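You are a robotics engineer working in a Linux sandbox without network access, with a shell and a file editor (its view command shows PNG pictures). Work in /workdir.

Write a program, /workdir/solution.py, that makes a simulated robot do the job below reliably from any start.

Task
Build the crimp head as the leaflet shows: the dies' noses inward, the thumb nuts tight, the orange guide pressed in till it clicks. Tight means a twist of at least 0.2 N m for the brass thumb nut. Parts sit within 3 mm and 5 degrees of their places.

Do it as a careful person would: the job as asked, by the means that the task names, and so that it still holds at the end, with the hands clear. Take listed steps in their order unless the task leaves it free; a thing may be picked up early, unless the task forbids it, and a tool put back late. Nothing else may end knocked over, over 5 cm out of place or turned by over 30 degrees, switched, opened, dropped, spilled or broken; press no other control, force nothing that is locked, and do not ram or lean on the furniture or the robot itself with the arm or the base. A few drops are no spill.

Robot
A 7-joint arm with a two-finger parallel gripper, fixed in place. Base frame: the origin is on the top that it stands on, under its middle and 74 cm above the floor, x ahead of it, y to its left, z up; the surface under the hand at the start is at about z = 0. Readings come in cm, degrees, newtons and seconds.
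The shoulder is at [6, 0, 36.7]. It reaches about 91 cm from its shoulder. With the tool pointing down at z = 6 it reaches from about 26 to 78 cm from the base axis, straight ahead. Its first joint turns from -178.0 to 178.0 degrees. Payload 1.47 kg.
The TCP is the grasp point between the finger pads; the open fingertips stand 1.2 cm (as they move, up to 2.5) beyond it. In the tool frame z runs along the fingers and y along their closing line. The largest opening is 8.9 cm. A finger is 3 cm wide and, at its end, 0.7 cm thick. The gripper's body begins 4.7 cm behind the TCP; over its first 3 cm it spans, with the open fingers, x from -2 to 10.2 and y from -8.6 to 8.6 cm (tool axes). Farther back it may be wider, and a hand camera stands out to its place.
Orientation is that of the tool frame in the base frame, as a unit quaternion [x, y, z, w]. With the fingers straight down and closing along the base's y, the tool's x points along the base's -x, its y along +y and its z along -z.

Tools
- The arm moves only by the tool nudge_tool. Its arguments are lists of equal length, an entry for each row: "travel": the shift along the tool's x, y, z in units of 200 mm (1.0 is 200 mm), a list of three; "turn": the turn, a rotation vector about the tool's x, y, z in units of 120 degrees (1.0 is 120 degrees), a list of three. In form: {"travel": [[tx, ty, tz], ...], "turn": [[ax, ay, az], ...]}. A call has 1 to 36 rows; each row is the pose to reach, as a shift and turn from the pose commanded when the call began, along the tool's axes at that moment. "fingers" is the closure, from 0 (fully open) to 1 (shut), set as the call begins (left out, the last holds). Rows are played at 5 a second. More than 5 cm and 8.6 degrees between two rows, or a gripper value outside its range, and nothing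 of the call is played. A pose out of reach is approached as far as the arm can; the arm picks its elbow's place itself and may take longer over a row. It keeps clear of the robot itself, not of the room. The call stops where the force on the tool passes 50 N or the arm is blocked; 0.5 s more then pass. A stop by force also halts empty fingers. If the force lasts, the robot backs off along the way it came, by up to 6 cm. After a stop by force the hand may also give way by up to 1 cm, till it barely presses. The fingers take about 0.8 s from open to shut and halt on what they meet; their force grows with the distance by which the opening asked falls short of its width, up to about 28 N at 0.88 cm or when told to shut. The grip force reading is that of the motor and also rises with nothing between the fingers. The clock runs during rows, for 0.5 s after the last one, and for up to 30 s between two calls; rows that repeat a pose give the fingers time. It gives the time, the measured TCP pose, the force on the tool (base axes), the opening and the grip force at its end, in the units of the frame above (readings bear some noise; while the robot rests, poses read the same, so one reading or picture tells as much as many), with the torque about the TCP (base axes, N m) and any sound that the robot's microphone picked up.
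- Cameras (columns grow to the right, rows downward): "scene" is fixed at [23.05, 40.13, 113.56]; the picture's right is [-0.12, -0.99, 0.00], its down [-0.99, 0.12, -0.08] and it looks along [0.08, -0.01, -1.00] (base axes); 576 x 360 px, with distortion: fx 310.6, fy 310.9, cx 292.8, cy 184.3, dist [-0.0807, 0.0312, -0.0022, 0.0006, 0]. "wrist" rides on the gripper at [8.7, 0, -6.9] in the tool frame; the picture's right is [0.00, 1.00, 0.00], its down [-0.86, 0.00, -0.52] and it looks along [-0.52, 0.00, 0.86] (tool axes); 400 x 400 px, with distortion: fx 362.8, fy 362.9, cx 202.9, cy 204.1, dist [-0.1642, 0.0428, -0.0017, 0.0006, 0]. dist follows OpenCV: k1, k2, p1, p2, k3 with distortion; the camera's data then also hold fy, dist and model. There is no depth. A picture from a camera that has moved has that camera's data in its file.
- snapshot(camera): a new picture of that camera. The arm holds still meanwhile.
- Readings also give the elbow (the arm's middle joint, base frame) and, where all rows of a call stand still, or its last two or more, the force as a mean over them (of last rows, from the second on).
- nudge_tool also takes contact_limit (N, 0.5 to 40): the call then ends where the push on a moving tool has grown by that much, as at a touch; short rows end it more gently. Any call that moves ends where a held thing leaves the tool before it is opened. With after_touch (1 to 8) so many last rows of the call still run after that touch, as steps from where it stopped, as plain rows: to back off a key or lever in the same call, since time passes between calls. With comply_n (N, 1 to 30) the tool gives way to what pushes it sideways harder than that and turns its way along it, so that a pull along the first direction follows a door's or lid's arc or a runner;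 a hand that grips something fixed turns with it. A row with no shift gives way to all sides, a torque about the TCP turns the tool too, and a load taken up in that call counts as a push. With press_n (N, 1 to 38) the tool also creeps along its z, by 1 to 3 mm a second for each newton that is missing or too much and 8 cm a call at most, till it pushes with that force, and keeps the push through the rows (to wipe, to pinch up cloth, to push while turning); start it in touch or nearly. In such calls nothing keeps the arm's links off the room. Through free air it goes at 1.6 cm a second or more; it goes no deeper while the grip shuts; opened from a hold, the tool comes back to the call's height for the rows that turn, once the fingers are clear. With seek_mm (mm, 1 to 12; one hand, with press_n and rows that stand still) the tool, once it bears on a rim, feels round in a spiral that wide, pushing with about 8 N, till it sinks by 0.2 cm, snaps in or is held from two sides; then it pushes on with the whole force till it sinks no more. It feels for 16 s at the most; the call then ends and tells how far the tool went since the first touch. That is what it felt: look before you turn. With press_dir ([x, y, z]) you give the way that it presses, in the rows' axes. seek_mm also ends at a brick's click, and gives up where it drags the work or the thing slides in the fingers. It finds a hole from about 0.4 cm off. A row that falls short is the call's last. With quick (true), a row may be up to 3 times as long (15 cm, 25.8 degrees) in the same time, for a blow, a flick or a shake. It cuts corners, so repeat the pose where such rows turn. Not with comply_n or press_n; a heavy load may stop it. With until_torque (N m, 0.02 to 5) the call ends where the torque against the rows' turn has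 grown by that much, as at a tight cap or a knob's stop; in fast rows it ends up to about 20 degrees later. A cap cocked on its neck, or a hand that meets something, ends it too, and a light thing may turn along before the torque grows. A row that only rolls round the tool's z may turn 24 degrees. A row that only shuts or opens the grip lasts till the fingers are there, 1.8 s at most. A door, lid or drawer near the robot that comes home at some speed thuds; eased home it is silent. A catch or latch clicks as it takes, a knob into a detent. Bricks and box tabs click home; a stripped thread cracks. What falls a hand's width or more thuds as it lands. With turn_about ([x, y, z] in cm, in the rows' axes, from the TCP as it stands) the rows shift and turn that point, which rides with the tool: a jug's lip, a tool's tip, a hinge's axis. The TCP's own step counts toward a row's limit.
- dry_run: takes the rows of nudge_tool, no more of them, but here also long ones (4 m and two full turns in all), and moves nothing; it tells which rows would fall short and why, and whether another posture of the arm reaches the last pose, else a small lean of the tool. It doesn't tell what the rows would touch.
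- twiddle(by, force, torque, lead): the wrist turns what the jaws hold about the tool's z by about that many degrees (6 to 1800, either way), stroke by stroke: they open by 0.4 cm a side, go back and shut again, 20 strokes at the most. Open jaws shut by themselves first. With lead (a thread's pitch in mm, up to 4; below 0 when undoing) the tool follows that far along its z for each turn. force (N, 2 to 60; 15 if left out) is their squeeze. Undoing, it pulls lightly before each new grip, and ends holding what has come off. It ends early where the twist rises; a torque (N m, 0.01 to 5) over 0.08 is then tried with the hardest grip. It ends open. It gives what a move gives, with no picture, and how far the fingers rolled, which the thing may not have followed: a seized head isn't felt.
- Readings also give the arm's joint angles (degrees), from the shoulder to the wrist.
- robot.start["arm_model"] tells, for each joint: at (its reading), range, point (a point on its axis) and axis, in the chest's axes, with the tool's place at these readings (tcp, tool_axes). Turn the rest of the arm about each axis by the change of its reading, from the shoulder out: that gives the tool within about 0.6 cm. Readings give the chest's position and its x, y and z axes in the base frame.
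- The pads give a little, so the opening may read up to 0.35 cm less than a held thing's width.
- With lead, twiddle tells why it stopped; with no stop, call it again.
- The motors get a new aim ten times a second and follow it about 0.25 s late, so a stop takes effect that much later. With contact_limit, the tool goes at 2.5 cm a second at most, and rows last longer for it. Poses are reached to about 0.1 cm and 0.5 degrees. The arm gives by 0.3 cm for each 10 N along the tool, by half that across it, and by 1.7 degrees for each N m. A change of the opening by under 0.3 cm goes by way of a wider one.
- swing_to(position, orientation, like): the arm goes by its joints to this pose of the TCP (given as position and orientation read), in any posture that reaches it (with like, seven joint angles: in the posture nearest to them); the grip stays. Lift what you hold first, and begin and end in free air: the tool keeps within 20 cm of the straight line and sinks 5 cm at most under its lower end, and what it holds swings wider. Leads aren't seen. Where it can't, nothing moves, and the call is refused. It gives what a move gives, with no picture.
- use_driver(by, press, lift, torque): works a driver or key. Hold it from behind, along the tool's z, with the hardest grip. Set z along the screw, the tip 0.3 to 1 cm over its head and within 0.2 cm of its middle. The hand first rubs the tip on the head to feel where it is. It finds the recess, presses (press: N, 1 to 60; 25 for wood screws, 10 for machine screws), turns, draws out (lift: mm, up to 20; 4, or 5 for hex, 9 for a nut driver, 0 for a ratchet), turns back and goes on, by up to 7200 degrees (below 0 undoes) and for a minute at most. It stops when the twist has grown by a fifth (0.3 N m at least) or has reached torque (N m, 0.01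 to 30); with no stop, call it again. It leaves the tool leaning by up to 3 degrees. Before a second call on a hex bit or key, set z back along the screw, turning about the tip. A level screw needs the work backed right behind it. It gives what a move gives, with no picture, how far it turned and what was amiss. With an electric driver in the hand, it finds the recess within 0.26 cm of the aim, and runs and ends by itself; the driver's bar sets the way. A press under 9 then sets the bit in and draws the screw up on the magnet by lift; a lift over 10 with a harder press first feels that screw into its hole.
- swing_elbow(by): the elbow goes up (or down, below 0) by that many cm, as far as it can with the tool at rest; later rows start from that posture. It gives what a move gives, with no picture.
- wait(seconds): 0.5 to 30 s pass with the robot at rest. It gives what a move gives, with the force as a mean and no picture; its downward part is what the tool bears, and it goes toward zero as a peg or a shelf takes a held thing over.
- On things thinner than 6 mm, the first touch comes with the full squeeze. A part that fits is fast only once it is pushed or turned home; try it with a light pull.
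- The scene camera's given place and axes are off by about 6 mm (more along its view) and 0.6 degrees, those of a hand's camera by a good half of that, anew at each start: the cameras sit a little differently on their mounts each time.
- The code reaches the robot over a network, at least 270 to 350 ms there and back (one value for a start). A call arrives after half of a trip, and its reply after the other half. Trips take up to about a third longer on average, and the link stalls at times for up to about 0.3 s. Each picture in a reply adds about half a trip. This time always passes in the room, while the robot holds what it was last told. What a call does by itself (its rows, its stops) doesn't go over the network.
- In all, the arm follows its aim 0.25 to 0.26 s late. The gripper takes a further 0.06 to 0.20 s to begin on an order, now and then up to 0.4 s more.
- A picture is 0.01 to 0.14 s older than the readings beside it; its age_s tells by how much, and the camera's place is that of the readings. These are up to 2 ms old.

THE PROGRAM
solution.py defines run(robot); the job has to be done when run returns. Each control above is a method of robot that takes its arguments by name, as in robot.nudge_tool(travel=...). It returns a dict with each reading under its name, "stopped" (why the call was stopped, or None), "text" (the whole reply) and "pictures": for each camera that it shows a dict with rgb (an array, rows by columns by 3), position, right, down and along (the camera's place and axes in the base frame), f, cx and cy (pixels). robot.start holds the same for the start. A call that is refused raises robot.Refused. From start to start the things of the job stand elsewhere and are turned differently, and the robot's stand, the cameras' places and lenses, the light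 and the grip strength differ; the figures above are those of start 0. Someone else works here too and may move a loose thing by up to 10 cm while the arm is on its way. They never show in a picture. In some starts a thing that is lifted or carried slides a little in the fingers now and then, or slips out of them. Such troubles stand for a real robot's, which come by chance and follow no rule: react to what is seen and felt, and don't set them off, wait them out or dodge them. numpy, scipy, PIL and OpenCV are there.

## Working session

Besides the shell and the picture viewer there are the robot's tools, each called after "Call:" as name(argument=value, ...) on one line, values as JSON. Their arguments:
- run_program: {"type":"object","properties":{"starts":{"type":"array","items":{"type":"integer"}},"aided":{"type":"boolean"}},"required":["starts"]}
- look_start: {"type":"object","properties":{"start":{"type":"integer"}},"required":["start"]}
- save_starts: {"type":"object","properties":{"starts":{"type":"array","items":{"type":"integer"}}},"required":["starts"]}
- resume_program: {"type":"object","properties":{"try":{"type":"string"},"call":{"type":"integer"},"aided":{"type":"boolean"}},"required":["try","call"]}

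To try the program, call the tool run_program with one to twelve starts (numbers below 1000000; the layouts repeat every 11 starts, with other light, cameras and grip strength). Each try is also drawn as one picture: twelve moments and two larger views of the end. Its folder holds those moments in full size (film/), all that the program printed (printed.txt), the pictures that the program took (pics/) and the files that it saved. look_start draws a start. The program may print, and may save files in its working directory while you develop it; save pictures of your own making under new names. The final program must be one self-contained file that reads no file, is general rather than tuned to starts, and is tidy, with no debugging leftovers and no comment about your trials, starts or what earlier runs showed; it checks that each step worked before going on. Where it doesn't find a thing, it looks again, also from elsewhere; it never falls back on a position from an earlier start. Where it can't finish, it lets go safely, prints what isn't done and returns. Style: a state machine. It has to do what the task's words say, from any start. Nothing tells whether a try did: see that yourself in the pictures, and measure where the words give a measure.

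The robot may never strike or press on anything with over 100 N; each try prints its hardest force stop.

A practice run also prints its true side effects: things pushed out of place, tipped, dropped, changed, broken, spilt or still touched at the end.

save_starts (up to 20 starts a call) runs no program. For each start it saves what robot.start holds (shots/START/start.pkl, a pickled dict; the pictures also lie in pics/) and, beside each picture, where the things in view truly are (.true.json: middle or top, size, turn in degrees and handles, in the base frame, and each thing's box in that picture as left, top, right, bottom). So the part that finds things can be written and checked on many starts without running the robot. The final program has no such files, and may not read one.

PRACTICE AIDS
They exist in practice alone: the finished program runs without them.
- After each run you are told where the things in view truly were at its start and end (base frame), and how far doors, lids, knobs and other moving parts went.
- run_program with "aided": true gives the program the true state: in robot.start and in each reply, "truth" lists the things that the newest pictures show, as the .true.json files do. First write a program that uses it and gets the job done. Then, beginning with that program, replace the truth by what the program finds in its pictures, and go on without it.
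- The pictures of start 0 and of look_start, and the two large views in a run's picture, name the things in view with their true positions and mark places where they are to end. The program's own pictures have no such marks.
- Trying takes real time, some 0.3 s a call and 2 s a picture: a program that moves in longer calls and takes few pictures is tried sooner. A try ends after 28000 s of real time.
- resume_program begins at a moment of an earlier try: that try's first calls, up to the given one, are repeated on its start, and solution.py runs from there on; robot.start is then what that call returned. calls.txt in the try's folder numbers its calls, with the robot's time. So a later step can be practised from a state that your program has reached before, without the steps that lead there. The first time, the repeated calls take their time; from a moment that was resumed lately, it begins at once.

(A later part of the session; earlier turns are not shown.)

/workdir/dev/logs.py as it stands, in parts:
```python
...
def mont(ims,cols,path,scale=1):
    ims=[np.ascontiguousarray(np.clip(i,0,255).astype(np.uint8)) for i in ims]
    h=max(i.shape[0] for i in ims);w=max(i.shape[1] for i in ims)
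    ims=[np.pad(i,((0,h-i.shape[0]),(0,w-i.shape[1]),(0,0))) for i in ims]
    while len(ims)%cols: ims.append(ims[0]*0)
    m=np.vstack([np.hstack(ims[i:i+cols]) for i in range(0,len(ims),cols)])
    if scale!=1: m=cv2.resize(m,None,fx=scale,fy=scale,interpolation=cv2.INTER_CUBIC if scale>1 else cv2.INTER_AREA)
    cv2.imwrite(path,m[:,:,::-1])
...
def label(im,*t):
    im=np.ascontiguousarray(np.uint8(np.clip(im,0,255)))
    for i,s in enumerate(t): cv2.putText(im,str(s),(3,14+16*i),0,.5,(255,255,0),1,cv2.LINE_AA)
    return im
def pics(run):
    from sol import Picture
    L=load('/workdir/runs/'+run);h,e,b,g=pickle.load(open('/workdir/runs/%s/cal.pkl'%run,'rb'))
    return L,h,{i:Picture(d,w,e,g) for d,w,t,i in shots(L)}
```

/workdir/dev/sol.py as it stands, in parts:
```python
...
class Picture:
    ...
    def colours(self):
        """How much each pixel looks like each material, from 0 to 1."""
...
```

```bash
cd /workdir; cat src/a_base.py; cat dev/trace.py dev/build.sh dev/logs.py
```

```text
"""Builds the crimp head in the leaflet's order: bush, dies, cover, thumb nuts, guide.

Lengths are in cm and angles in degrees. A pose is a 4 x 4 matrix. A part's own frame has its
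origin in the middle of its foot and z up; a die's nose points along its -x.
"""
from collections import Counter
from dataclasses import dataclass
from enum import Enum, auto
from functools import cached_property, lru_cache

import cv2
import numpy as np
from scipy import ndimage
from scipy.spatial.transform import Rotation

# ---------------------------------------------------------------------------------- poses

X, Y, Z = np.eye(3)


def shift(*offset):
    pose = np.eye(4)
    pose[:3, 3] = np.ravel(offset)
    return pose


def turn(axis, angle):
    x, y, z = axis
    cross = np.array([[0, -z, y], [z, 0, -x], [-y, x, 0]])
    pose = np.eye(4)
    pose[:3, :3] += np.sin(np.radians(angle)) * cross + (1 - np.cos(np.radians(angle))) * cross @ cross
    return pose


def twist(values):
    """The pose of a shift (first three values) and a rotation vector (last three)."""
    angle = np.linalg.norm(values[3:])
    return shift(values[:3]) @ turn(np.divide(values[3:], angle) if angle else Z, angle)


def frame(position, axes):
    pose = shift(position)
    pose[:3, :3] = Rotation.from_matrix(axes).as_matrix()
    return pose


def inverse(pose):
    back = np.eye(4)
    back[:3, :3] = pose[:3, :3].T
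    back[:3, 3] = -pose[:3, 3] @ pose[:3, :3]
    return back


def carry(pose, points):
    return np.asarray(points) @ pose[:3, :3].T + pose[:3, 3]


def rotation_vector(pose):
    return Rotation.from_matrix(pose[:3, :3]).as_rotvec(degrees=True)


def wrap(angle, period=360):
    return (angle + period / 2) % period - period / 2


def bearing(vector):
    return np.degrees(np.arctan2(vector[1], vector[0]))


def heading(pose):
    """The turn about the vertical, read from the pose's y axis, which a lean leaves level."""
    return wrap(bearing(pose[:3, 1]) - 90)


def tilt(pose):
    return np.degrees(np.arccos(np.clip(pose[2, 2], -1, 1)))


def spoke(angle):
    angle = np.radians(angle)
    return np.stack([np.cos(angle), np.sin(angle), np.zeros_like(angle)], -1)


def gap(a, b):
    """The level distance between two poses."""
    return np.linalg.norm(a[:2, 3] - b[:2, 3])


def angle_between(a, b):
    return np.linalg.norm(rotation_vector(inverse(a) @ b))


def raised(pose, by):
    return shift(0, 0, by) @ pose


def backed(tool, by):
    return tool @ shift(0, 0, -by)


def pointing_down(yaw, lean=0.0):
    """The tool's attitude with its camera on the side opposite to yaw; a positive lean lowers the camera."""
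    return turn(Z, yaw) @ turn(Y, 180 - lean)


# ---------------------------------------------------------------------------------- shapes

class Prism:
    """A convex outline drawn out along z."""

    def __init__(self, outline, low, high, radius=None):
        self.outline = np.array(outline, float)
        self.low, self.high, self.radius = low, high, radius
        sides = np.roll(self.outline, -1, 0) - self.outline
        normals = np.c_[sides[:, 1], -sides[:, 0], np.zeros(len(sides))]
        normals /= np.linalg.norm(normals, axis=1)[:, None]
        self.normals = np.vstack([normals, Z, -Z])
        self.offsets = np.r_[(normals[:, :2] * self.outline).sum(1), high, -low]
        self.corners = np.vstack([np.c_[self.outline, np.full(len(sides), z)] for z in (low, high)])

    def distance(self, points):
        if self.radius:
            aside = np.linalg.norm(points[:, :2] - self.outline.mean(0), axis=1) - self.radius
            return np.maximum(aside, np.maximum(points[:, 2] - self.high, self.low - points[:, 2]))
        return (points @ self.normals.T - self.offsets).max(-1)

    def hides(self, points, eye, margin):
        """Which points the prism, grown by margin, hides from the eye."""
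        outside = points @ self.normals.T - self.offsets - margin
        rate = (eye - points) @ self.normals.T
        cut = -outside / np.where(abs(rate) < 1e-9, 1e-9, rate)
        return np.where(rate < 0, cut, 0).max(1).clip(0) < np.where(rate >= 0, cut, 1).min(1).clip(None, 1)

    def edges(self, eye, spacing):
        """Points on the edges and, for a drum, on its outline as the eye sees it, with their tangents."""
        lines, points, tangents = [], [], []
        if self.radius:
            middle = self.corners.mean(0) * [1, 1, 0]
            for height in (self.low, self.high):
                rim, along = circle(self.radius, middle + height * Z, spacing)
                points.append(rim)
                tangents.append(along)
            away = max(np.linalg.norm((eye - middle)[:2]), self.radius)
            grazing = bearing(eye - middle) + np.degrees(np.arccos(self.radius / away)) * np.array([-1, 1])
            lines = [(foot + self.low * Z, foot + self.high * Z) for foot in middle + self.radius * spoke(grazing)]
        else:
            below, above = np.split(self.corners, 2)
            lines = [*zip(below, above), *zip(below, np.roll(below, 1, 0)), *zip(above, np.roll(above, 1, 0))]
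        for first, last in lines:
            length = np.linalg.norm(last - first)
            count = max(1, round(length / spacing))
            points.append(first + (np.arange(count)[:, None] + 0.5) / count * (last - first))
            tangents.append(np.tile((last - first) / length, (count, 1)))
        return np.vstack(points), np.vstack(tangents)


def circle(radius, centre, spacing):
    """Points on a level circle, and their tangents."""
    angles = np.linspace(0, 360, int(np.clip(2 * np.pi * radius / spacing, 16, 90)), endpoint=False)
    return centre + radius * spoke(angles), spoke(angles + 90)


def box(x0, x1, y0, y1, low, high):
    return Prism([(x0, y0), (x1, y0), (x1, y1), (x0, y1)], low, high)


def drum(radius, low, high, centre=(0, 0)):
    return Prism(radius * spoke(np.arange(0, 360, 11.25))[:, :2] + centre, low, high, radius)


# The housing, in a frame on the bench under its middle with x along a slot.
DECK = 3.33
POCKET_FLOOR = 2.2
SLOT_INNER, SLOT_OUTER, SLOT_HALF_WIDTH = 1.55, 4.285, 0.67
BORE_RADIUS, DECK_RADIUS = 1.05, 6.4
SHOULDER, STUD_TOP = 5.7, 7.22
STUDS = 5.2 * spoke(np.array([30.0, 150.0, 270.0]))
SLOT_ANGLES = np.arange(0.0, 360.0, 60.0)
HOUSING = ([box(-7.5, 7.5, -7.5, 7.5, 0, 0.6), drum(DECK_RADIUS, 0.6, DECK)]
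           + [drum(0.55, DECK, SHOULDER, stud[:2]) for stud in STUDS]
           + [drum(0.3, SHOULDER, STUD_TOP, stud[:2]) for stud in STUDS])


@dataclass(eq=False)
class Kind:
    """A sort of loose part."""
    name: str
    colour: str
    solids: list
    rings: list             # (radius, centre) of the round edges on its upper faces
    rests: list             # the attitudes in which it can lie
    width: float            # between the pads
    hold: tuple             # where the fingertips go when it is taken to its seat
    waist: tuple            # the point to hold it by when it is only moved or turned over
    symmetry: float = 0     # after how many degrees about z it looks the same; 0 if it is round

    @cached_property
    def corners(self):
        return np.vstack([solid.corners for solid in self.solids])

    @cached_property
    def middle(self):
        return (self.corners.min(0) + self.corners.max(0)) / 2

    @cached_property
    def radius(self):
        return np.linalg.norm(self.corners - self.middle, axis=1).max()

    def foot(self, pose):
        """The height of its lowest point."""
        return carry(pose, self.corners)[:, 2].min()

    def resting(self, attitude, place):
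        """Its pose in this attitude, with its middle over the place and its lowest point at the place's height."""
        pose = frame(np.zeros(3), attitude[:3, :3]) @ shift(-self.middle)
        return shift(np.array(place) - self.foot(pose) * Z) @ pose


UPRIGHT, ON_SIDE, ON_HEAD = np.eye(4), turn(X, 90), turn(X, 180)
NOSE = Prism([(-1.2, -0.6), (-1.2, 0.6), (-1.65, 0.6), (-2.4, 0.2), (-2.4, -0.2), (-1.65, -0.6)], 2.4, 3.4)
COVER_TOP, BOSS_TOP, SPIGOT = 0.6, 2.18, 0.97
COVER_HOLES = 5.2 * spoke(np.array([90.0, 210.0, 330.0]))
BUSH = Kind('bush', 'brass', [drum(0.98, 0, 2.26)], [(0.59, 2.26 * Z)], [UPRIGHT, ON_SIDE, ON_HEAD],
            width=2.0, hold=(0, 0, 1.35), waist=(0, 0, 1.15))
DIE = Kind('die', 'steel', [box(-1.2, 1.2, -0.6, 0.6, 0, 3.4), NOSE], [],
           [UPRIGHT, ON_SIDE, turn(X, -90), ON_HEAD, turn(Y, 90), turn(Y, -63.4)],
           width=1.2, hold=(0.45, 0, 2.12), waist=(-0.1, 0, 1.9), symmetry=360)
COVER = Kind('cover', 'blue', [drum(6.4, 0, COVER_TOP), drum(1.35, COVER_TOP, BOSS_TOP)],
             [(0.79, BOSS_TOP * Z)] + [(0.35, hole + COVER_TOP * Z) for hole in COVER_HOLES], [UPRIGHT],
             width=2.8, hold=(0, 0, 0.8), waist=(0, 0, 1.6), symmetry=120)
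NUT = Kind('thumb nut', 'brass', [drum(1.27, 0.55, 1.5), drum(0.65, 0, 0.55)], [(0.34, 1.58 * Z)],
           [UPRIGHT, ON_SIDE, ON_HEAD, turn(X, 41)], width=2.5, hold=(0, 0, 0.35), waist=(0, 0, 1.05))
GUIDE = Kind('guide', 'orange', [drum(1.1, SPIGOT, 2.37), drum(0.68, 0, SPIGOT)], [(0.9, 2.37 * Z)],
             [UPRIGHT, ON_SIDE, ON_HEAD, turn(X, 67)], width=2.2, hold=(0, 0, 1.2), waist=(0, 0, 1.65))
KINDS = [BUSH, DIE, COVER, NUT, GUIDE]

# The robot's own stand and camera pole, in the base frame.
STAND = [box(-14, 14.3, -13.5, 21.3, 6.5, 10.3), drum(11.0, 0, 6.5), drum(4.8, 10, 120, (-10, 17)),
         drum(7.0, 10, 45, (6, 0))]
ARM_AXIS = np.array([6.0, 0.0, 0.0])

# The gripper, in the tool frame.
OPEN = 8.89
CAMERA_MOUNT = shift(8.665, 0, -6.925) @ turn(Y, -31.1) @ turn(Z, 90)
PALM = [box(-2, 2, -6.2, 6.2, -7.7, -4.7), box(-3.8, 3.8, -6.2, 6.2, -15, -7.7), box(-5, 5, -5, 5, -30, -15),
        box(2, 7, -1, 1, -14, -7.5), box(7, 12, -2, 2, -12, -6)]
HALF_FINGER = 1.5


def fingertip(width):
    """How far beyond the TCP the fingers end: their links swing forward as they close."""
    return np.sqrt(5.5 ** 2 - (width / 2 - 0.89) ** 2) - 3.0


def finger_shapes(width):
    tip, pad = fingertip(width), width / 2
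    steps = [(1.5, 0.0, 0.68, 3.8, 0.0), (1.0, 0.6, 1.35, 3.8, 1.15), (1.6, 0.0, 2.0, 5.0, 3.6),
             (1.6, 0.0, 3.6, 7.5, 5.0)]
    return [box(-half, half, *sorted([side * (pad + inner), side * (pad + outer)]), tip - far, tip - near)
            for side in (-1, 1) for half, inner, outer, far, near in steps]


@lru_cache
def hand(width):
    """The hand's shapes at this opening, and points along their edges."""
    shapes = finger_shapes(width) + PALM
    return shapes, np.vstack([shape.corners for shape in shapes] + [shape.edges(None, 1.2)[0] for shape in shapes])


def clearance(shapes, points, pose, bodies):
    """About the least distance from the shapes, which the points outline, to the bodies (pairs of solids and pose)."""
    least = 9.0
    for solids, place in bodies:
        local = carry(inverse(place) @ pose, points)
        for solid in solids:
            distance = solid.distance(local).min()
            if distance < 5:
                corners = carry(inverse(pose) @ place, solid.corners)
                least = min(least, distance, *(shape.distance(corners).min() for shape in shapes))
    return least




# ---- development harness
import pickle, time, traceback
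np.set_printoptions(precision=2, suppress=True, linewidth=200)
_T = {'n': 0, 't': 0, 'f': None, 'job': None}


def note(*a):
    def fmt(x):
        if isinstance(x, Pick):
            return '<%s m%.2f at %s tilt%.0f roll%.0f lean%d>%d w%.1f c%.1f %s>' % (x.part.kind.name, x.part.match, x.part.middle, tilt(x.part.pose), wrist_roll(x.tool), x.lean, x.end_lean, x.width, x.cost, 'seat%d' % _T['job'].world.seats.index(x.seat) if x.seat else 'bench')
        return '%.2f' % x if isinstance(x, (float, np.floating)) else str(x)
    print('%4d %6.1f' % (_T['n'], _T['t']), *map(fmt, a), file=_T['f'], flush=True)


class Recorder:
    def __init__(s, robot):
        s._r = robot; s.start = robot.start; s.Refused = robot.Refused; s._f = open('log.pkl', 'wb'); pickle.dump(('start', {}, robot.start), s._f)
        _T['f'] = open('notes.txt', 'w')

    def __getattr__(s, name):
        def call(**k):
            _T['n'] += 1
            try:
                r = getattr(s._r, name)(**k)
            except s._r.Refused as e:
                note('   REFUSED', name, e); pickle.dump((name, k, {'refused': str(e)}), s._f); raise
            pickle.dump((name, k, r), s._f); s._f.flush(); _T['t'] = r.get('time', _T['t'])
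            odd = [l.split(';')[0] for l in r['text'].split('\n') if not l.startswith(('time', 'position', 'orientation', 'wrist_force', 'torque:', 'width', 'finger_force', 'joint', 'elbow', 'chest', 'taken', 'stops so far', 'every row', 'mean force', 'fingers rolled', 'strokes'))]
            if odd:
                note('   ', name, r.get('position'), r.get('width'), r.get('wrist_force'), ' | '.join(odd).replace('the force on the tool changed by as much as was asked', 'touch'))
            j = r.get('joint angles')
            if j and (abs(j[2]) > 45 or abs(j[4]) > 100 or abs(j[6]) > 176): note('    posture', name, j)
            return r
        return call


_update = World.update


def _logged_update(self, pictures, centre, reach, any_rest=True):
    t = time.process_time(); old = list(self.loose)
    _update(self, pictures, centre, reach, any_rest)
    note('  seen (%.1fs)' % (time.process_time() - t), *['%s%s t%.0f m%.2f;' % (p.kind.name, np.round(p.middle[:2], 1), tilt(p.pose), p.match) for p in self.loose if p not in old], 'gone', [p.kind.name for p in old if p not in self.loose])


World.update = _logged_update


def run(robot):
    job = _T['job'] = Job(Recorder(robot))
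    try:
        job.run()
    except Exception:
        note(traceback.format_exc()); print(traceback.format_exc()[-600:])
    if job.world:
        pickle.dump((job.housing, job.arm.mount_error, job.arm.bias, job.arm.grey), open('cal.pkl', 'wb'))
    print('calls', _T['n'], 'time', _T['t'])
#!/bin/bash
# usage: build.sh [extra files appended]
cd /workdir; cat src/[a-z]_*.py > dev/sol.py; cat dev/sol.py "$@" > solution.py
import pickle,sys,numpy as np,cv2
sys.path.insert(0,'/workdir/dev')
def load(d):
    f=open(d+'/log.pkl','rb');L=[]
    while True:
        try: L.append(pickle.load(f))
        except EOFError: break
    return L
def shots(L):
    "list of (data,width,truth,index)"
    out=[];w=L[0][2]['width']
    for i,(n,k,r) in enumerate(L):
        if 'width' in r: w=r['width']
        if n=='snapshot' and 'wrist' in r.get('pictures',{}): out.append((r['pictures']['wrist'],w,r.get('truth'),i))
    return out
def mont(ims,cols,path,scale=1):
    ims=[np.ascontiguousarray(np.clip(i,0,255).astype(np.uint8)) for i in ims]
    h=max(i.shape[0] for i in ims);w=max(i.shape[1] for i in ims)
    ims=[np.pad(i,((0,h-i.shape[0]),(0,w-i.shape[1]),(0,0))) for i in ims]
    while len(ims)%cols: ims.append(ims[0]*0)
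    m=np.vstack([np.hstack(ims[i:i+cols]) for i in range(0,len(ims),cols)])
    if scale!=1: m=cv2.resize(m,None,fx=scale,fy=scale,interpolation=cv2.INTER_CUBIC if scale>1 else cv2.INTER_AREA)
    cv2.imwrite(path,m[:,:,::-1])
def overlay(p,kind,pose,known=(),half=None,size=320):
    from sol import visible_edges,carry
    c=p.project(carry(pose,kind.middle));half=half or int(1.25*kind.radius*p.scale_at(pose[:3,3]))+6
    z=size/(2*half);M=np.c_[z*np.eye(2),size/2-z*c]
    im=cv2.warpAffine(np.uint8(255*(p.rgb/255)**.7),M,(size,size),flags=cv2.INTER_CUBIC)
    pts,_=visible_edges(p,kind,pose,known)
    for q in (p.project(carry(pose,pts))-c)*z+size/2: cv2.circle(im,tuple(np.int32(q*16)),16,(255,0,255),-1,cv2.LINE_AA,4)
    return im
def label(im,*t):
    im=np.ascontiguousarray(np.uint8(np.clip(im,0,255)))
    for i,s in enumerate(t): cv2.putText(im,str(s),(3,14+16*i),0,.5,(255,255,0),1,cv2.LINE_AA)
    return im
def pics(run):
    from sol import Picture
    L=load('/workdir/runs/'+run);h,e,b,g=pickle.load(open('/workdir/runs/%s/cal.pkl'%run,'rb'))
    return L,h,{i:Picture(d,w,e,g) for d,w,t,i in shots(L)}
```

```bash
cd /workdir; cat src/b_picture.py
```

```text
# ---------------------------------------------------------------------------------- pictures

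class Picture:
    """A picture with its camera; a wrist picture also knows the tool's pose and the opening."""

    def __init__(self, data, width=None, mount_error=np.eye(4), grey=(0, 0)):
        self.rgb = np.asarray(data['rgb'], np.float32)
        self.size = self.rgb.shape[:2]
        self.focal = np.array([data['f'], data.get('fy', data['f'])])
        self.centre = np.array([data['cx'], data['cy']])
        self.distortion = np.array(data.get('dist', np.zeros(5)), float)
        self.given = frame(data['position'], np.c_[data['right'], data['down'], data['along']])
        self.tool = self.given @ inverse(CAMERA_MOUNT)
        self.width = width
        self.camera = self.given @ mount_error
        self.grey = grey

    @property
    def eye(self):
        return self.camera[:3, 3]

    def project(self, points):
        local = (np.asarray(points) - self.eye) @ self.camera[:3, :3]
        depth = np.maximum(local[..., 2], 1e-3)
        x, y = (local[..., 0] / depth).clip(-1.6, 1.6), (local[..., 1] / depth).clip(-1.6, 1.6)
        k1, k2, p1, p2, k3 = self.distortion
        r = x * x + y * y
        near = np.minimum(r, 1.4)
        radial = 1 + near * (k1 + near * (k2 + near * k3))
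        return np.stack([x * radial + 2 * p1 * x * y + p2 * (r + 2 * x * x),
                         y * radial + 2 * p2 * x * y + p1 * (r + 2 * y * y)], -1) * self.focal + self.centre

    def ray(self, pixel):
        flat = cv2.undistortPoints(((pixel - self.centre) / self.focal).reshape(1, 1, 2), np.eye(3), self.distortion)
        ray = self.camera[:3, :3] @ np.r_[flat.ravel(), 1]
        return ray / np.linalg.norm(ray)

    def on_level(self, pixel, height):
        """The point at that height which the pixel shows."""
        ray = self.ray(pixel)
        return self.eye + ray * (height - self.eye[2]) / min(ray[2], -0.05)

    def scale_at(self, point):
        """Pixels to the cm."""
        return self.focal[0] / np.linalg.norm(point - self.eye)

    def shows(self, point, margin=0):
        pixel = self.project(point)
        return bool(self.within(pixel, margin)) and not self.fingers[int(pixel[1]), int(pixel[0])]

    def within(self, pixels, margin=0):
        return ((pixels >= margin) & (pixels <= np.array(self.size[::-1]) - 1 - margin)).all(-1)

    def sample(self, layer, points, outside=0.0):
        pixels = self.project(points)
        values = ndimage.map_coordinates(layer, [pixels[..., 1], pixels[..., 0]], order=1, output=np.float32)
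        return np.where(self.within(pixels), values, outside).astype(np.float32)

    def cover_of(self, shapes, pose, grow=0):
        """The pixels that these shapes cover."""
        mask = np.zeros(self.size, np.uint8)
        for shape in shapes:
            corners = carry(pose, shape.corners)
            ahead = (corners - self.eye) @ self.camera[:3, 2] > 1
            if ahead.sum() > 2:
                hull = cv2.convexHull(np.int32(16 * self.project(corners[ahead])))
                cv2.fillConvexPoly(mask, hull, 1, shift=4)
        return cv2.dilate(mask, disc(grow)) > 0

    @cached_property
    def fingers(self):
        if self.width is None:
            return np.zeros(self.size, bool)
        return self.cover_of(finger_shapes(self.width), self.tool, grow=3)

    @cached_property
    def light(self):
        return cv2.GaussianBlur(self.rgb.mean(2), (0, 0), 0.7)

    @cached_property
    def chroma(self):
        """Red and blue against green, as logarithms."""
        logs = np.log(cv2.GaussianBlur(self.rgb, (0, 0), 0.9) + 6)
        return logs[..., [0, 2]] - logs[..., [1]]

    @cached_property
    def greenness(self):
        red, blue = self.chroma[..., 0], self.chroma[..., 1]
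        return np.where((red < 0) & (blue < 0.02), -(red + blue) / 2, 0)

    @cached_property
    def logs(self):
        return list(np.log(self.rgb + 20).transpose(2, 0, 1))

    @cached_property
    def colours(self):
        """How much each pixel looks like each material, from 0 to 1."""
        red, blue = self.chroma[..., 0] - self.grey[0], self.chroma[..., 1] - self.grey[1]
        orange = ramp(red + 0.33 * blue, 0.1, 0.24)
        glint = ramp(self.light, 200, 230) * ramp(blue, -0.03, -0.1)
        brass = np.maximum(ramp(red - blue, 0.08, 0.3), glint) * (1 - orange)
        paint = ramp(blue, 0.15, 0.35)
        plain = (1 - paint) * (1 - orange) * (1 - brass)
        green = weights = plain * ramp(red, -0.05, -0.16) * ramp(blue, 0.03, -0.03) * ~self.fingers
        for _ in range(3):
            shade = self.light / local_mean(self.light, weights ** 2)
            weights = green * ramp(shade, 0.45, 0.7)
        pallor = red / np.minimum(local_mean(red, weights ** 2), -0.08)
        layers = {'bench': weights * ramp(red, -0.09, -0.16), 'brass': brass, 'orange': orange, 'blue': paint,
                  'steel': plain * np.maximum(ramp(shade, 0.66, 0.46), ramp(pallor, 0.62, 0.3)),
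                  'greenish': ramp(red, -0.04, -0.1) * (1 - paint), 'bright': ramp(shade, 0.5, 0.9)}
        return {name: layer.astype(np.float32) for name, layer in layers.items()}


def local_mean(layer, weights):
    small = cv2.resize(np.dstack([layer * weights, weights]), None, fx=0.25, fy=0.25, interpolation=cv2.INTER_AREA)
    small = cv2.GaussianBlur(small, (0, 0), 6) + 1e-3 * small.mean((0, 1)) + 1e-9
    return cv2.resize(small[..., 0] / small[..., 1], layer.shape[::-1])


def disc(radius):
    return cv2.getStructuringElement(cv2.MORPH_ELLIPSE, (2 * radius + 1,) * 2)


def ramp(values, zero, one):
    return np.clip((values - zero) / (one - zero), 0, 1)


def level_grid(centre, reach, step, height):
    offsets = np.arange(-reach, reach + step / 2, step)
    xs, ys = np.meshgrid(centre[0] + offsets, centre[1] + offsets)
    return np.dstack([xs, ys, np.full_like(xs, height)])


def find_edges(picture, layers, points, tangents, reach, lighter=None):
    """Looks across each tangent for the picture's edge near its point; with lighter, for a rise in that direction.

    Gives the pixels found, the unit normals and the edges' strengths.
    """
    pixels = picture.project(points)
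    along = picture.project(points + 0.01 * tangents) - pixels
    along /= np.linalg.norm(along, axis=1)[:, None] + 1e-12
    normals = np.c_[-along[:, 1], along[:, 0]]
    if lighter is not None:
        normals *= np.where(((picture.project(points + 0.01 * lighter) - pixels) * normals).sum(1) < 0, -1, 1)[:, None]
    steps = np.arange(-reach - 1, reach + 1.01, 0.25)
    spots = (pixels[:, None, None] + normals[:, None, None] * steps[:, None, None]
             + along[:, None, None] * np.array([-1.0, 0.0, 1.0])[:, None])
    profiles = np.stack([ndimage.map_coordinates(layer, [spots[..., 1], spots[..., 0]], order=1, mode='nearest').mean(2)
                         for layer in layers], -1)
    slopes = profiles[:, 6:] - profiles[:, :-6]
    slopes = np.linalg.norm(slopes, axis=2) if lighter is None else slopes[..., 0]
    steps = steps[3:-3]
    before, here, after = slopes[:, :-2], slopes[:, 1:-1], slopes[:, 2:]
    peaks = np.where((here >= before) & (here > after), here, 0)
    rows, best = np.arange(len(points)), (peaks * (1 - 0.5 * (steps[1:-1] / (reach + 0.5)) ** 2)).argmax(1)
    before, here, after = before[rows, best], here[rows, best], after[rows, best]
    offsets = steps[best + 1] + 0.25 * np.clip((before - after) / (2 * (before - 2 * here + after) - 1e-9), -1, 1)
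    strengths = np.where(picture.within(pixels, reach + 2), peaks[rows, best], 0)
    return pixels + normals * offsets[:, None], normals, strengths


def solve(misses, values, spreads, scale):
    """Robust least squares of misses(values) in pixels; the values are held near zero by their spreads."""
    values = np.array(values, float)
    for _ in range(4):
        errors = misses(values)
        slopes = np.stack([(misses(values + 1e-3 * unit) - errors) / 1e-3 for unit in np.eye(len(values))], 1)
        weights = 1 / (1 + (errors / scale) ** 2)
        prior = 1 / np.square(spreads)
        values -= np.linalg.solve(slopes.T @ (slopes * weights[:, None]) + np.diag(prior),
                                  slopes.T @ (errors * weights) + prior * values)
    return values


# ---------------------------------------------------------------------------------- the housing

def deck_pattern(points):
    """1 where the housing's deck is solid, 0 in its slots and its bore."""
    solid = np.linalg.norm(points[..., :2], axis=-1) > BORE_RADIUS
    for angle in SLOT_ANGLES:
        out, side = points @ spoke(angle), points @ spoke(angle + 90)
        solid &= ~((out > SLOT_INNER) & (out < SLOT_OUTER) & (abs(side) < SLOT_HALF_WIDTH))
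    return solid.astype(np.float32)


def spot_housing(picture, centre, reach, step, on_green=True):
    """The pose (its turn only up to 60 degrees) and the match of the best star of slots on green."""
    ground = level_grid(centre, reach + 5, step, DECK)
    light = picture.sample(picture.light, ground) + np.indices(ground.shape[:2], np.float32).sum(0) % 2 * 2
    patch = level_grid((0, 0), 4.8, step, 0)
    half = len(patch) // 2
    green = picture.sample(ramp(picture.greenness, 0.06, 0.16), ground * [1, 1, 0])
    radii = np.linalg.norm(level_grid((0, 0), 14, step, 0), axis=2)
    ring = ((radii > 11) & (radii < 14)).astype(np.float32)
    on_bench = ramp(cv2.filter2D(green, -1, ring / ring.sum()), 0.1, 0.3)[half:-half, half:-half] if on_green else 1
    best = (None, 0)
    for yaw in np.arange(0, 60, 3):
        pattern = cv2.GaussianBlur(deck_pattern(carry(turn(Z, -yaw), patch)), (0, 0), 0.25 / step)
        match = cv2.matchTemplate(light, pattern, cv2.TM_CCOEFF_NORMED) * on_bench
        row, column = np.unravel_index(match.argmax(), match.shape)
        if match.max() > best[1]:
            best = (shift(*ground[row + half, column + half, :2], 0) @ turn(Z, yaw), match.max())
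    return best


def bearing_of_bench(picture):
    """The direction from the arm in which the picture shows the green bench."""
    ground = level_grid(ARM_AXIS, 75, 2, 0).reshape(-1, 3)
    green = (picture.sample(picture.greenness, ground) > 0.16) & (abs(reach_of(ground) - 50) < 25)
    return bearing(np.median(ground[green], axis=0) - ARM_AXIS) if green.any() else 0


def deck_edges():
    """Points on the rims of the slots and the bore, with the directions toward the lighter deck."""
    points, outward = [], []
    for angle in SLOT_ANGLES:
        out, side = spoke(angle), spoke(angle + 90)
        for sign in (-1, 1):
            for radius in np.linspace(SLOT_INNER + 0.3, SLOT_OUTER - 0.3, 8):
                points.append(radius * out + sign * SLOT_HALF_WIDTH * side)
                outward.append(sign * side)
            for across in np.linspace(-0.45, 0.45, 4):
                points.append((SLOT_OUTER if sign > 0 else SLOT_INNER) * out + across * side)
                outward.append(sign * out)
    for radius, sign, count in ((BORE_RADIUS, 1, 24), (DECK_RADIUS, -1, 72)):
        rays = spoke(np.linspace(0, 360, count, endpoint=False))
        points.extend(radius * rays)
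        outward.extend(sign * rays)
    return np.array(points) + DECK * Z, np.array(outward)


def calibrate(pictures, housing):
    """Fits the housing's pose and the wrist camera's mounting error to the deck's edges in all pictures.

    Gives both, and the share of the edges that were found where the fit puts them.
    """
    points, outward = deck_edges()
    layers = [[(picture.light / 255) ** 2.2] for picture in pictures]

    def place(values):
        for picture in pictures:
            picture.camera = picture.given @ twist(values[4:])
        return housing @ shift(values[:3]) @ turn(Z, values[3])

    def misses(values):
        world = carry(place(values), points)
        return np.concatenate([((picture.project(world[seen]) - pixels[seen]) * normals[seen]).sum(1)
                               for picture, (pixels, normals, seen) in zip(pictures, found)])

    values = np.zeros(10)
    for reach in (9, 9, 6, 4, 3, 2):
        pose = place(values)
        hints = outward @ pose[:3, :3].T
        found = []
        for picture, layer in zip(pictures, layers):
            pixels, normals, strengths = find_edges(picture, layer, carry(pose, points), np.cross(hints, Z), reach, hints)
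            found.append((pixels, normals, strengths > 0.25 * np.median(strengths)))
        values = solve(misses, values, [9, 9, 0.3, 20, 1, 1, 0.5, 1, 1, 1], reach / 6)
    share = (abs(misses(values)) < 0.7).sum() / (len(points) * len(pictures))
    return place(values), twist(values[4:]), share


def orient_housing(pictures, housing):
    """Of the six turns that the slots allow, the one at which the studs and the square plate match too."""
    def stud_contrast(pose):
        spots = (STUDS[:, None, None] + 0.4 * spoke(np.arange(0.0, 360, 45))[:, None]
                 + np.linspace(DECK + 0.3, SHOULDER, 5)[:, None] * Z)
        return sum(np.std(picture.sample(picture.light, carry(pose, stud)))
                   for picture in pictures for stud in spots if picture.within(picture.project(carry(pose, stud))).all())

    def plate_green(pose):
        corners = np.vstack([radius * spoke(np.array([45.0, 135, 225, 315])) for radius in (8.3, 8.8, 9.3)]) + 0.6 * Z
        return sum(picture.sample(picture.greenness, carry(pose, corners)).sum() for picture in pictures)

    housing = max((housing @ turn(Z, angle) for angle in (0, 60)), key=stud_contrast)
    return min((housing @ turn(Z, angle) for angle in (0, 120, 240)), key=plate_green)


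def white_balance(pictures, housing):
    """The chroma of the grey deck."""
    ring = carry(housing, circle(5.6, DECK * Z, 0.5)[0])
    return [np.median([picture.sample(picture.chroma[..., channel], ring) for picture in pictures]) for channel in (0, 1)]
```

```bash
cd /workdir/runs; for s in 104 108; do echo == $s; cut -c1-220 014_start$s/notes.txt | grep -v -E 'STATE (CHOOSE|APPROACH|GRASP|BRING|INSERT|VERIFY)' | head -70; done
```

```text
== 104
   0    0.0 STATE FIND_HOUSING
   1    1.3     posture nudge_tool [89.3, -32.1, -59.8, 124.3, -28.4, 74.9, -138.3]
   3    5.0 housing 0.86 [39.7 20.2  0. ]
   3    5.0 STATE CALIBRATE
   3    5.0 sides [array([0.08, 0.01, 0.  , 0.  ], dtype=float32), array([0.08, 0.  , 0.36, 0.  ], dtype=float32)]
  11   18.0 CAL [40.11 19.94  0.05] 0.96 [-0.1   0.03  0.05]
  12   20.2 STATE SURVEY
  26   36.2   seen (13.3s) cover[19.   9.8] t0 m0.81; die[27.  24.5] t0 m0.79; die[54.8 12. ] t0 m0.79; die[56.8 34.9] t0 m0.79; guide[30.4 33.7] t0 m0.78; bush[49.  31.3] t0 m0.77; die[30.   9.8] t0 m0.76; thumb nut[33.
  26   36.2 pick <bush m0.77 at [49.02 31.28  1.18] tilt0 roll30 lean0>0 w2.0 c0.0 seat0>
  30   55.9   seen (1.6s) bush[49.  31.3] t0 m0.88; die[43.9 33.5] t0 m0.72; gone ['die']
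  30   55.9 pick <bush m0.88 at [48.99 31.3   1.18] tilt0 roll30 lean0>0 w2.0 c0.0 seat0>
  35   64.9 grip 0.71 [-0.    0.01  0.05] 1.95
  37   68.3 slid 0.83 0.85 [ 0.   -0.    0.02] 0.66
  42   75.1 over 1.40 [ 0.01 -0.05 -1.4 ]
  43   78.3 pressed -0.03 [ 0.   -0.04  0.03] 0.14
  47   82.6 sits bush 0.67 -0.02
  47   82.6 pick <die m0.72 at [43.85 33.48  1.75] tilt0 roll26 lean0>0 w1.2 c0.0 seat2>
  52   92.4   seen (1.0s) die[43.9 33.4] t180 m0.73; gone []
  52   92.4 pick <die m0.73 at [43.9  33.41  1.75] tilt180 roll25 lean20>-70 w1.2 c10.2 bench>
  56  100.3 grip 0.69 [-0.06 -0.02  0.05] 1.19
  56  100.3 STATE SET_DOWN
  56  100.3 park [15.43 37.65  3.01]
  57  105.7 TROUBLE Blocked('no way by the joints')
  57  105.7 STATE RECOVER
  58  107.9 STATE SET_DOWN
  58  107.9 park [15.43 37.65  3.01]
  58  107.9 TROUBLE Blocked('no way by the joints')
  58  107.9 STATE RECOVER
  59  113.3 STATE SET_DOWN
  59  113.3 park [15.43 37.65  3.01]
  59  113.3 TROUBLE Blocked('no way by the joints')
  59  113.3 STATE RECOVER
  60  118.8 STATE SET_DOWN
  60  118.8 park [15.43 37.65  3.01]
  60  118.8 TROUBLE Blocked('no way by the joints')
  60  118.8 STATE RECOVER
  61  124.2 STATE SET_DOWN
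  61  124.2 park [15.43 37.65  3.01]
  61  124.2 TROUBLE Blocked('no way by the joints')
  61  124.2 STATE RECOVER
  62  129.6 STATE SET_DOWN
  62  129.6 park [15.43 37.65  3.01]
  62  129.6 TROUBLE Blocked('no way by the joints')
  62  129.6 STATE RECOVER
  63  135.0 STATE SET_DOWN
  63  135.0 park [15.43 37.65  3.01]
  63  135.0 TROUBLE Blocked('no way by the joints')
  63  135.0 STATE RECOVER
  64  140.9 STATE SET_DOWN
  64  140.9 park [15.43 37.65  3.01]
  64  140.9 TROUBLE Blocked('no way by the joints')
  64  140.9 STATE RECOVER
  65  146.6 STATE SET_DOWN
  65  146.6 park [15.43 37.65  3.01]
  65  146.6 TROUBLE Blocked('no way by the joints')
  65  146.6 STATE RECOVER
  66  152.4 STATE SET_DOWN
  66  152.4 park [15.43 37.65  3.01]
  66  152.4 TROUBLE Blocked('no way by the joints')
  66  152.4 STATE RECOVER
  67  157.4 STATE SET_DOWN
  67  157.4 park [15.43 37.65  3.01]
  67  157.4 TROUBLE Blocked('no way by the joints')
  67  157.4 STATE RECOVER
  68  161.9     nudge_tool [44.81, 33.66, 50.1] 1.19 [0.4, -0.6, -1.3] out of reach, approached as far as the arm can: row 1 (row 1: the arm is stretched
  68  161.9 STATE SET_DOWN
  68  161.9 park [15.43 37.65  3.01]
  68  161.9 TROUBLE Blocked('no way by the joints')
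  68  161.9 STATE RECOVER
  69  165.8     nudge_tool [44.71, 33.46, 50.52] 1.19 [-0.4, 0.1, -0.8] out of reach, approached as far as the arm can: row 2 (row 2: the arm is stretched
== 108
   0    0.0 STATE FIND_HOUSING
   3    4.2 housing 0.80 [39.9 25.4  0. ]
   3    4.2 STATE CALIBRATE
   3    4.2 sides [array([0.13, 0.32, 0.  , 0.  ], dtype=float32), array([0.13, 0.01, 0.47, 0.  ], dtype=float32)]
  11   17.6 CAL [39.95 25.07  0.07] 0.95 [ 0.06 -0.1   0.02]
  12   19.8 STATE SURVEY
  26   37.0   seen (12.7s) cover[15.2 30.7] t0 m0.86; die[46.8 44.6] t0 m0.82; thumb nut[70.  44.7] t0 m0.79; thumb nut[38.1 42.6] t0 m0.78; die[28.9 16.1] t0 m0.78; die[73.4 34.9] t0 m0.77; die[67.9 39.2] t0 m0.76; die[
  26   37.0 pick <bush m0.75 at [47.45 14.39  1.2 ] tilt0 roll-60 lean0>0 w2.0 c2.6 seat0>
  30   57.4   seen (1.9s) bush[47.4 14.4] t180 m0.93; thumb nut[51.7 14.6] t0 m0.76; gone ['thumb nut']
  30   57.4 pick <bush m0.93 at [47.41 14.39  1.2 ] tilt180 roll0 lean20>-70 w2.0 c14.3 bench>
  30   57.4 pick <bush m0.93 at [47.41 14.39  1.2 ] tilt180 roll0 lean20>-70 w2.0 c14.3 bench>
  34   67.4   seen (1.5s) bush[47.4 14.4] t0 m0.89; thumb nut[51.8 14.6] t0 m0.75; gone ['thumb nut']
  34   67.4 pick <bush m0.89 at [47.42 14.4   1.2 ] tilt0 roll-60 lean0>0 w2.0 c3.3 seat0>
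  34   67.4 pick <bush m0.89 at [47.42 14.4   1.2 ] tilt0 roll-60 lean0>0 w2.0 c3.3 seat0>
  38   76.3   seen (2.1s) bush[47.4 14.4] t0 m0.89; thumb nut[51.8 14.6] t0 m0.76; gone ['thumb nut']
  38   76.3 pick <bush m0.89 at [47.4  14.38  1.2 ] tilt0 roll-60 lean0>0 w2.0 c2.3 seat0>
  43   85.9 grip 0.80 [-0.01 -0.   -0.04] 2.02
  45   89.6 slid 0.81 0.82 [-0.02 -0.    0.04] 0.39
  50   96.5 over 1.39 [-0.06 -0.02 -1.39]
  51   99.7 pressed 0.02 [ 0.   -0.   -0.02] 0.36
  55  105.1 sits bush 0.78 0.01
  55  105.1 pick <die m0.76 at [46.32 34.75  1.77] tilt0 roll-37 lean0>0 w1.2 c0.1 seat5>
  60  113.4   seen (0.5s) gone []
  60  113.4 pick None
  60  113.4 STATE LOOK_AGAIN
  73  138.4   seen (11.3s) thumb nut[38.  42.6] t0 m0.78; die[46.3 34.8] t0 m0.70; die[46.8 44.6] t0 m0.69; gone ['die', 'thumb nut']
  73  138.4 pick <die m0.70 at [46.35 34.75  1.77] tilt0 roll-39 lean0>0 w1.2 c0.1 seat5>
  78  158.0   seen (0.6s) gone []
  78  158.0 pick None
  78  158.0 STATE LOOK_AGAIN
  91  181.8   seen (12.0s) thumb nut[38.  42.6] t0 m0.79; die[46.3 34.7] t0 m0.71; die[46.8 44.6] t0 m0.70; gone ['thumb nut', 'die']
  91  181.8 pick <die m0.71 at [46.34 34.75  1.77] tilt0 roll-39 lean0>0 w1.2 c0.1 seat5>
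  96  202.0   seen (0.6s) gone []
  96  202.0 pick None
  96  202.0 STATE LOOK_AGAIN
 109  227.6   seen (10.6s) thumb nut[38.  42.6] t0 m0.79; die[46.3 34.8] t0 m0.71; die[46.8 44.6] t0 m0.70; gone ['thumb nut', 'die']
 109  227.6 pick <die m0.71 at [46.32 34.76  1.77] tilt0 roll-39 lean0>0 w1.2 c0.1 seat5>
 114  246.8   seen (0.5s) gone []
 114  246.8 pick None
 114  246.8 STATE LOOK_AGAIN
 127  271.3   seen (11.8s) thumb nut[38.  42.6] t0 m0.79; die[46.3 34.8] t0 m0.71; die[46.8 44.6] t0 m0.69; gone ['thumb nut', 'die']
 127  271.3 pick <die m0.71 at [46.29 34.78  1.77] tilt0 roll-37 lean0>0 w1.2 c0.1 seat5>
 132  292.0   seen (0.6s) gone []
 132  292.0 pick None
 132  292.0 STATE LOOK_AGAIN
 145  315.9   seen (9.7s) thumb nut[38.  42.6] t0 m0.78; die[46.3 34.8] t0 m0.72; die[46.8 44.6] t0 m0.70; gone ['thumb nut', 'die']
 145  315.9 pick <die m0.72 at [46.33 34.76  1.77] tilt0 roll-39 lean0>0 w1.2 c0.1 seat5>
 150  333.8   seen (0.7s) gone []
 150  333.8 pick None
 150  333.8 STATE LOOK_AGAIN
 163  358.0   seen (11.4s) thumb nut[38.  42.6] t0 m0.79; die[46.3 34.8] t0 m0.72; die[46.8 44.6] t0 m0.69; gone ['thumb nut', 'die']
 163  358.0 pick <die m0.72 at [46.3  34.78  1.77] tilt0 roll-38 lean0>0 w1.2 c0.1 seat5>
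 168  377.9   seen (0.5s) gone []
 168  377.9 pick None
 168  377.9 STATE LOOK_AGAIN
 181  403.0   seen (10.1s) thumb nut[38.  42.6] t0 m0.78; die[46.3 34.8] t0 m0.71; die[46.8 44.6] t0 m0.70; gone ['thumb nut', 'die']
 181  403.0 pick <die m0.71 at [46.32 34.78  1.77] tilt0 roll-38 lean0>0 w1.2 c0.1 seat5>
 186  421.6   seen (0.4s) gone []
 186  421.6 pick None
 186  421.6 STATE LOOK_AGAIN
 199  445.3   seen (8.5s) thumb nut[38.  42.6] t0 m0.80; die[46.8 44.6] t0 m0.71; die[46.3 34.8] t0 m0.71; gone ['thumb nut', 'die']
 199  445.3 pick <die m0.71 at [46.3  34.76  1.77] tilt0 roll-37 lean0>0 w1.2 c0.1 seat5>
 204  462.0   seen (0.5s) gone []
 204  462.0 pick None
 204  462.0 STATE LOOK_AGAIN
 217  485.3   seen (8.8s) thumb nut[38.  42.6] t0 m0.79; die[46.3 34.7] t0 m0.72; die[46.8 44.6] t0 m0.70; gone ['thumb nut', 'die']
 217  485.3 pick <die m0.72 at [46.34 34.75  1.77] tilt0 roll-39 lean0>0 w1.2 c0.1 seat5>
 222  502.8   seen (0.6s) gone []
 222  502.8 pick None
 222  502.8 STATE LOOK_AGAIN
```

```bash
cd /workdir/runs; for s in 11 100 101 102 106; do echo == $s; cut -c1-170 014_start$s/notes.txt | grep -E 'TROUBLE|left the tool|pick None|tilt[1-9]|STATE (SEARCH|GIVE|BACK|SET_DOWN)|REFUSED|Trace' | uniq -f2 | head -24; done
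```

```text
== 11
  38   69.4 STATE SET_DOWN
  68  120.0 pick <bush m0.88 at [25.47 12.37  1.11] tilt180 roll29 lean20>-70 w2.0 c11.2 bench>
 107  190.8     nudge_tool [34.87, 31.59, 8.92] 0.01 [0.2, -0.3, -0.4] stopped in row 8: the held thing left the tool
 107  190.8 TROUBLE Dropped()
 131  240.7     nudge_tool [32.08, 32.97, 9.08] 0.01 [1.2, -0.8, 0.0] stopped in row 9: the held thing left the tool
 131  240.7 TROUBLE Dropped()
 199  363.8 STATE SET_DOWN
 229  415.4 pick <die m0.72 at [28.72 39.37  1.78] tilt90 roll-105 lean20>-69 w1.2 c4.3 bench>
 234  424.6 pick None
 247  447.0 pick <die m0.70 at [28.73 39.32  1.78] tilt90 roll-105 lean20>-69 w1.2 c4.2 bench>
 252  465.5 pick None
 265  488.3 pick <die m0.68 at [28.72 39.32  1.78] tilt90 roll-105 lean20>-69 w1.2 c4.2 bench>
 270  505.4 pick None
 283  528.0 pick <die m0.68 at [28.73 39.32  1.78] tilt90 roll-105 lean20>-69 w1.2 c4.2 bench>
 288  546.1 pick None
 301  568.5 pick <die m0.69 at [28.74 39.32  1.78] tilt90 roll-105 lean20>-69 w1.2 c4.2 bench>
 306  585.0 pick None
 319  607.9 pick <die m0.69 at [28.7  39.32  1.78] tilt90 roll-105 lean20>-69 w1.2 c4.3 bench>
 324  625.0 pick None
 337  647.5 pick <die m0.69 at [28.73 39.32  1.78] tilt90 roll-105 lean20>-69 w1.2 c4.3 bench>
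 342  664.9 pick None
 355  687.4 pick <die m0.69 at [28.74 39.33  1.78] tilt90 roll-105 lean20>-69 w1.2 c4.2 bench>
 360  705.3 pick None
 373  727.9 pick <die m0.71 at [28.73 39.34  1.78] tilt90 roll-105 lean20>-69 w1.2 c4.2 bench>
== 100
  95  170.6 pick None
 306  636.0 STATE GIVE_UP
== 101
 146  253.5 STATE SET_DOWN
 179  314.6 pick <die m0.57 at [78.42 11.81  0.66] tilt90 roll-138 lean20>20 w3.6 c15.2 bench>
 204  387.7 STATE SET_DOWN
 221  420.9     nudge_tool [53.26, 3.44, 9.51] 0.01 [0.5, 0.0, 0.7] stopped in row 12: the held thing left the tool
 221  420.9 TROUBLE Dropped()
 240  460.2 pick None
 397  795.4 STATE GIVE_UP
== 102
  52   97.3 pick None
 263  571.3 STATE GIVE_UP
== 106
 155  280.1 STATE SET_DOWN
 173  314.2     nudge_tool [43.91, 13.85, 8.8] 0.01 [-1.7, 0.7, 0.3] stopped in row 11: the held thing left the tool
 173  314.2 TROUBLE Dropped()
 211  391.3 pick None
 422  941.6 STATE GIVE_UP
```

```bash
cd /workdir/runs; for s in 107 109; do echo == $s; cut -c1-170 014_start$s/notes.txt | grep -E 'TROUBLE|left the tool|pick None|tilt[1-9]|STATE (SEARCH|GIVE|BACK|SET_DOWN)|REFUSED|Trace' | uniq -f2 | head -20; done; for s in 103 105; do echo == $s; cut -c1-190 014_start$s/notes.txt | grep -E 'twiddled|sits thumb|TROUBLE|left the tool|pick None|tilt[1-9]|STATE (SEARCH|GIVE|BACK|SET_DOWN)|REFUSED|Trace' | uniq -f2 | head -34; done
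```

```text
== 107
  37   74.0     nudge_tool [34.14, 28.86, 10.59] 0.00 [-0.9, 0.4, 0.2] stopped in row 8: the held thing left the tool
  37   74.0 TROUBLE Dropped()
  51   99.2 pick <bush m0.77 at [31.28 36.4   0.96] tilt90 roll112 lean-5>-5 w2.0 c10.0 bench>
  56  122.7 pick <bush m0.72 at [31.34 36.41  0.96] tilt90 roll112 lean-5>-5 w2.0 c10.0 bench>
  77  162.5 pick <bush m0.76 at [31.86 36.69  0.96] tilt90 roll-71 lean5>5 w2.0 c9.8 bench>
  82  185.8 pick <bush m0.86 at [31.87 36.7   0.96] tilt90 roll-68 lean5>5 w2.0 c10.0 bench>
  87  195.8 STATE SET_DOWN
 106  235.1 pick <bush m0.88 at [38.84 46.98  0.96] tilt90 roll89 lean20>-69 w2.0 c6.1 bench>
 111  258.1 pick <bush m0.92 at [38.88 46.97  0.96] tilt90 roll89 lean20>-69 w2.0 c6.1 bench>
 116  267.2 STATE SET_DOWN
 133  320.2 pick <bush m0.81 at [52.91 10.71  0.96] tilt90 roll12 lean20>-70 w2.0 c13.2 bench>
 137  337.4 pick <bush m0.90 at [52.91 10.66  0.96] tilt90 roll10 lean20>-70 w2.0 c12.4 bench>
 153  367.4 pick <bush m0.85 at [52.85 10.66  0.96] tilt90 roll10 lean-35>-35 w2.0 c13.9 bench>
 158  401.7 pick <bush m0.84 at [52.88 10.66  0.96] tilt90 roll10 lean-35>-35 w2.0 c14.0 bench>
 164  411.8 STATE SET_DOWN
 183  449.1 pick <bush m0.79 at [51.07 14.68  0.96] tilt90 roll-0 lean20>-69 w2.0 c8.9 bench>
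 188  477.2 pick <bush m0.91 at [51.12 14.7   0.96] tilt90 roll-0 lean20>-69 w2.0 c8.9 bench>
 193  486.4 STATE SET_DOWN
 194  491.3 TROUBLE Blocked('no way by the joints')
 195  493.5 STATE SET_DOWN
== 109
 101  188.6     nudge_tool [37.14, 31.59, 8.85] 0.00 [0.8, -0.1, 1.1] stopped in row 7: the held thing left the tool
 101  188.6 TROUBLE Dropped()
 179  365.0 pick <die m0.74 at [37.97 34.78  0.6 ] tilt90 roll123 lean0>0 w3.6 c10.7 bench>
 184  376.4 pick <die m0.65 at [37.96 34.83  0.6 ] tilt90 roll122 lean0>0 w3.6 c11.0 bench>
 188  384.6 STATE SET_DOWN
 207  421.5 pick <die m0.73 at [25.12 26.95  0.6 ] tilt90 roll1 lean20>-70 w3.6 c6.3 bench>
 212  436.6 pick <die m0.72 at [25.14 27.06  0.6 ] tilt90 roll-1 lean20>-70 w3.6 c6.4 bench>
 215  443.5 STATE SET_DOWN
 216  448.5 TROUBLE Blocked('no way by the joints')
 217  450.8 STATE SET_DOWN
 217  450.8 TROUBLE Blocked('no way by the joints')
 218  455.7 STATE SET_DOWN
 218  455.7 TROUBLE Blocked('no way by the joints')
 219  460.2 STATE SET_DOWN
 219  460.2 TROUBLE Blocked('no way by the joints')
 220  465.1 STATE SET_DOWN
 220  465.1 TROUBLE Blocked('no way by the joints')
 221  470.3 STATE SET_DOWN
 221  470.3 TROUBLE Blocked('no way by the joints')
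 222  475.1 STATE SET_DOWN
== 103
 112  189.7 STATE SET_DOWN
 150  262.9     nudge_tool [41.92, -1.21, 8.72] 0.01 [0.5, -0.1, 0.3] stopped in row 8: the held thing left the tool
 150  262.9 TROUBLE Dropped()
 176  329.9 STATE SET_DOWN
 195  363.2     nudge_tool [57.15, -0.58, 8.88] 0.00 [0.1, 0.6, 0.7] stopped in row 8: the held thing left the tool
 195  363.2 TROUBLE Dropped()
 221  414.8 STATE SET_DOWN
 284  528.8 pick <die m0.78 at [60.32  0.24  0.59] tilt90 roll-130 lean20>-69 w3.6 c7.8 bench>
 289  539.5 pick <die m0.70 at [60.26  0.31  0.59] tilt90 roll-132 lean20>-69 w3.6 c9.9 bench>
 293  547.2 STATE SET_DOWN
 295  550.9    REFUSED swing_to it found no way there; nothing moved
 295  550.9 TROUBLE Blocked(Refused('it found no way there; nothing moved'))
 296  553.1 STATE SET_DOWN
 373  759.9 twiddled 0.46 0.17 1180.00 7 
 375  763.8 TROUBLE Blocked('the tool fell short')
 394  804.4 pick None
 421  857.7 STATE SET_DOWN
 444  914.1 STATE BACK_OUT
 447  916.4 STATE SET_DOWN
 468  971.1 STATE BACK_OUT
 469  972.1 STATE SET_DOWN
 493 1030.3 STATE BACK_OUT
 496 1032.5 STATE SET_DOWN
 520 1090.3 STATE BACK_OUT
 521 1091.3 STATE SET_DOWN
 542 1145.1 STATE BACK_OUT
 545 1147.3 STATE SET_DOWN
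 546 1151.8 TROUBLE Dropped()
 547 1152.7     nudge_tool [59.19, 1.02, 7.09] 0.00 [0.2, 0.3, 0.9] stopped in row 1: the held thing left the tool
 575 1228.1 STATE BACK_OUT
 576 1229.1 STATE SET_DOWN
 621 1381.7 twiddled 0.50 0.18 1180.00 7 
 623 1384.4 TROUBLE Blocked('the tool fell short')
 637 1411.1 pick <thumb nut m0.79 at [60.63 -0.46  1.26] tilt90 roll50 lean20>-69 w2.5 c4.4 bench>
== 105
 151  269.3 STATE SET_DOWN
 229  404.2 pick None
 253  454.3 STATE SET_DOWN
 328  654.5 twiddled 0.28 0.18 1140.00 7 
 330  722.5 twiddled 0.10 -0.06 874.00 7 the twist at the wrist rose to the torque asked for
 332  745.7 twiddled 0.21 -0.09 120.00 3 
 338  773.1 twiddled 0.24 -0.13 120.00 3 
 342  796.9 twiddled 0.19 -0.16 120.00 3 
 344  815.0 twiddled 0.18 -0.17 38.00 2 the twist at the wrist rose to the torque asked for
 347  817.9 sits thumb nut 0.61 -0.04
 371  926.8 twiddled 0.45 0.21 1180.00 7 
 373  931.3 TROUBLE Blocked('the tool fell short')
 402 1011.6 STATE BACK_OUT
 405 1013.9 STATE SET_DOWN
 426 1069.9 STATE BACK_OUT
 427 1071.0 STATE SET_DOWN
 448 1127.3 STATE BACK_OUT
 451 1129.6 STATE SET_DOWN
 473 1186.9 STATE BACK_OUT
 474 1187.9 STATE SET_DOWN
 560 1377.0 STATE BACK_OUT
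 563 1379.5 STATE SET_DOWN
 585 1437.6 STATE BACK_OUT
 586 1438.7 STATE SET_DOWN
 601 1465.8 STATE GIVE_UP
```

```bash
cd /workdir; cat > dev/t5.py <<'E'
from logs import *
from sol import *
ims=[]
for run,c in [(108,60),(100,95),(102,52),(106,211),(101,240),(11,234),(103,394),(105,229)]:
    L,h,P=pics('014_start%d'%run)
    p=P[c]
    ims.append(label(255*(p.rgb/255)**.8,run,c))
    ims.append(label(np.dstack([p.colours['steel'],p.colours['bench'],p.fingers*.5])*255,run))
mont(ims,4,'view/a.png',.75)
print(L[c][2]['truth'][:3])
E
cd dev; python t5.py 2>&1 | cut -c1-900; cd ..; python - <<'E'
import os; print(os.path.exists('/workdir/dev/view'),os.listdir('/workdir/view')[:3])
E
```

```text
[{'name': 'brass nest bush', 'centre': [40.0, 10.0, 3.4], 'size': [2.0, 2.0, 2.3], 'yaw': -132.0, 'tilt': 0, 'foot_top_z': [2.2, 4.5]}, {'name': 'crimp die', 'centre': [41.2, 7.9, 3.9], 'size': [3.6, 1.2, 3.4], 'yaw': -60.0, 'tilt': 0, 'foot_top_z': [2.2, 5.6]}, {'name': 'crimp die', 'centre': [38.8, 7.9, 3.9], 'size': [3.6, 1.2, 3.4], 'yaw': -120.0, 'tilt': 0, 'foot_top_z': [2.2, 5.6]}]
False ['a.png', 'sc.png', 'wr.png']
```

```bash
cd /workdir; sed -i "s#'view/a.png'#'/workdir/view/a.png'#; /truth/d" dev/t5.py; cd dev; python t5.py
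```

```text
(no output)
```

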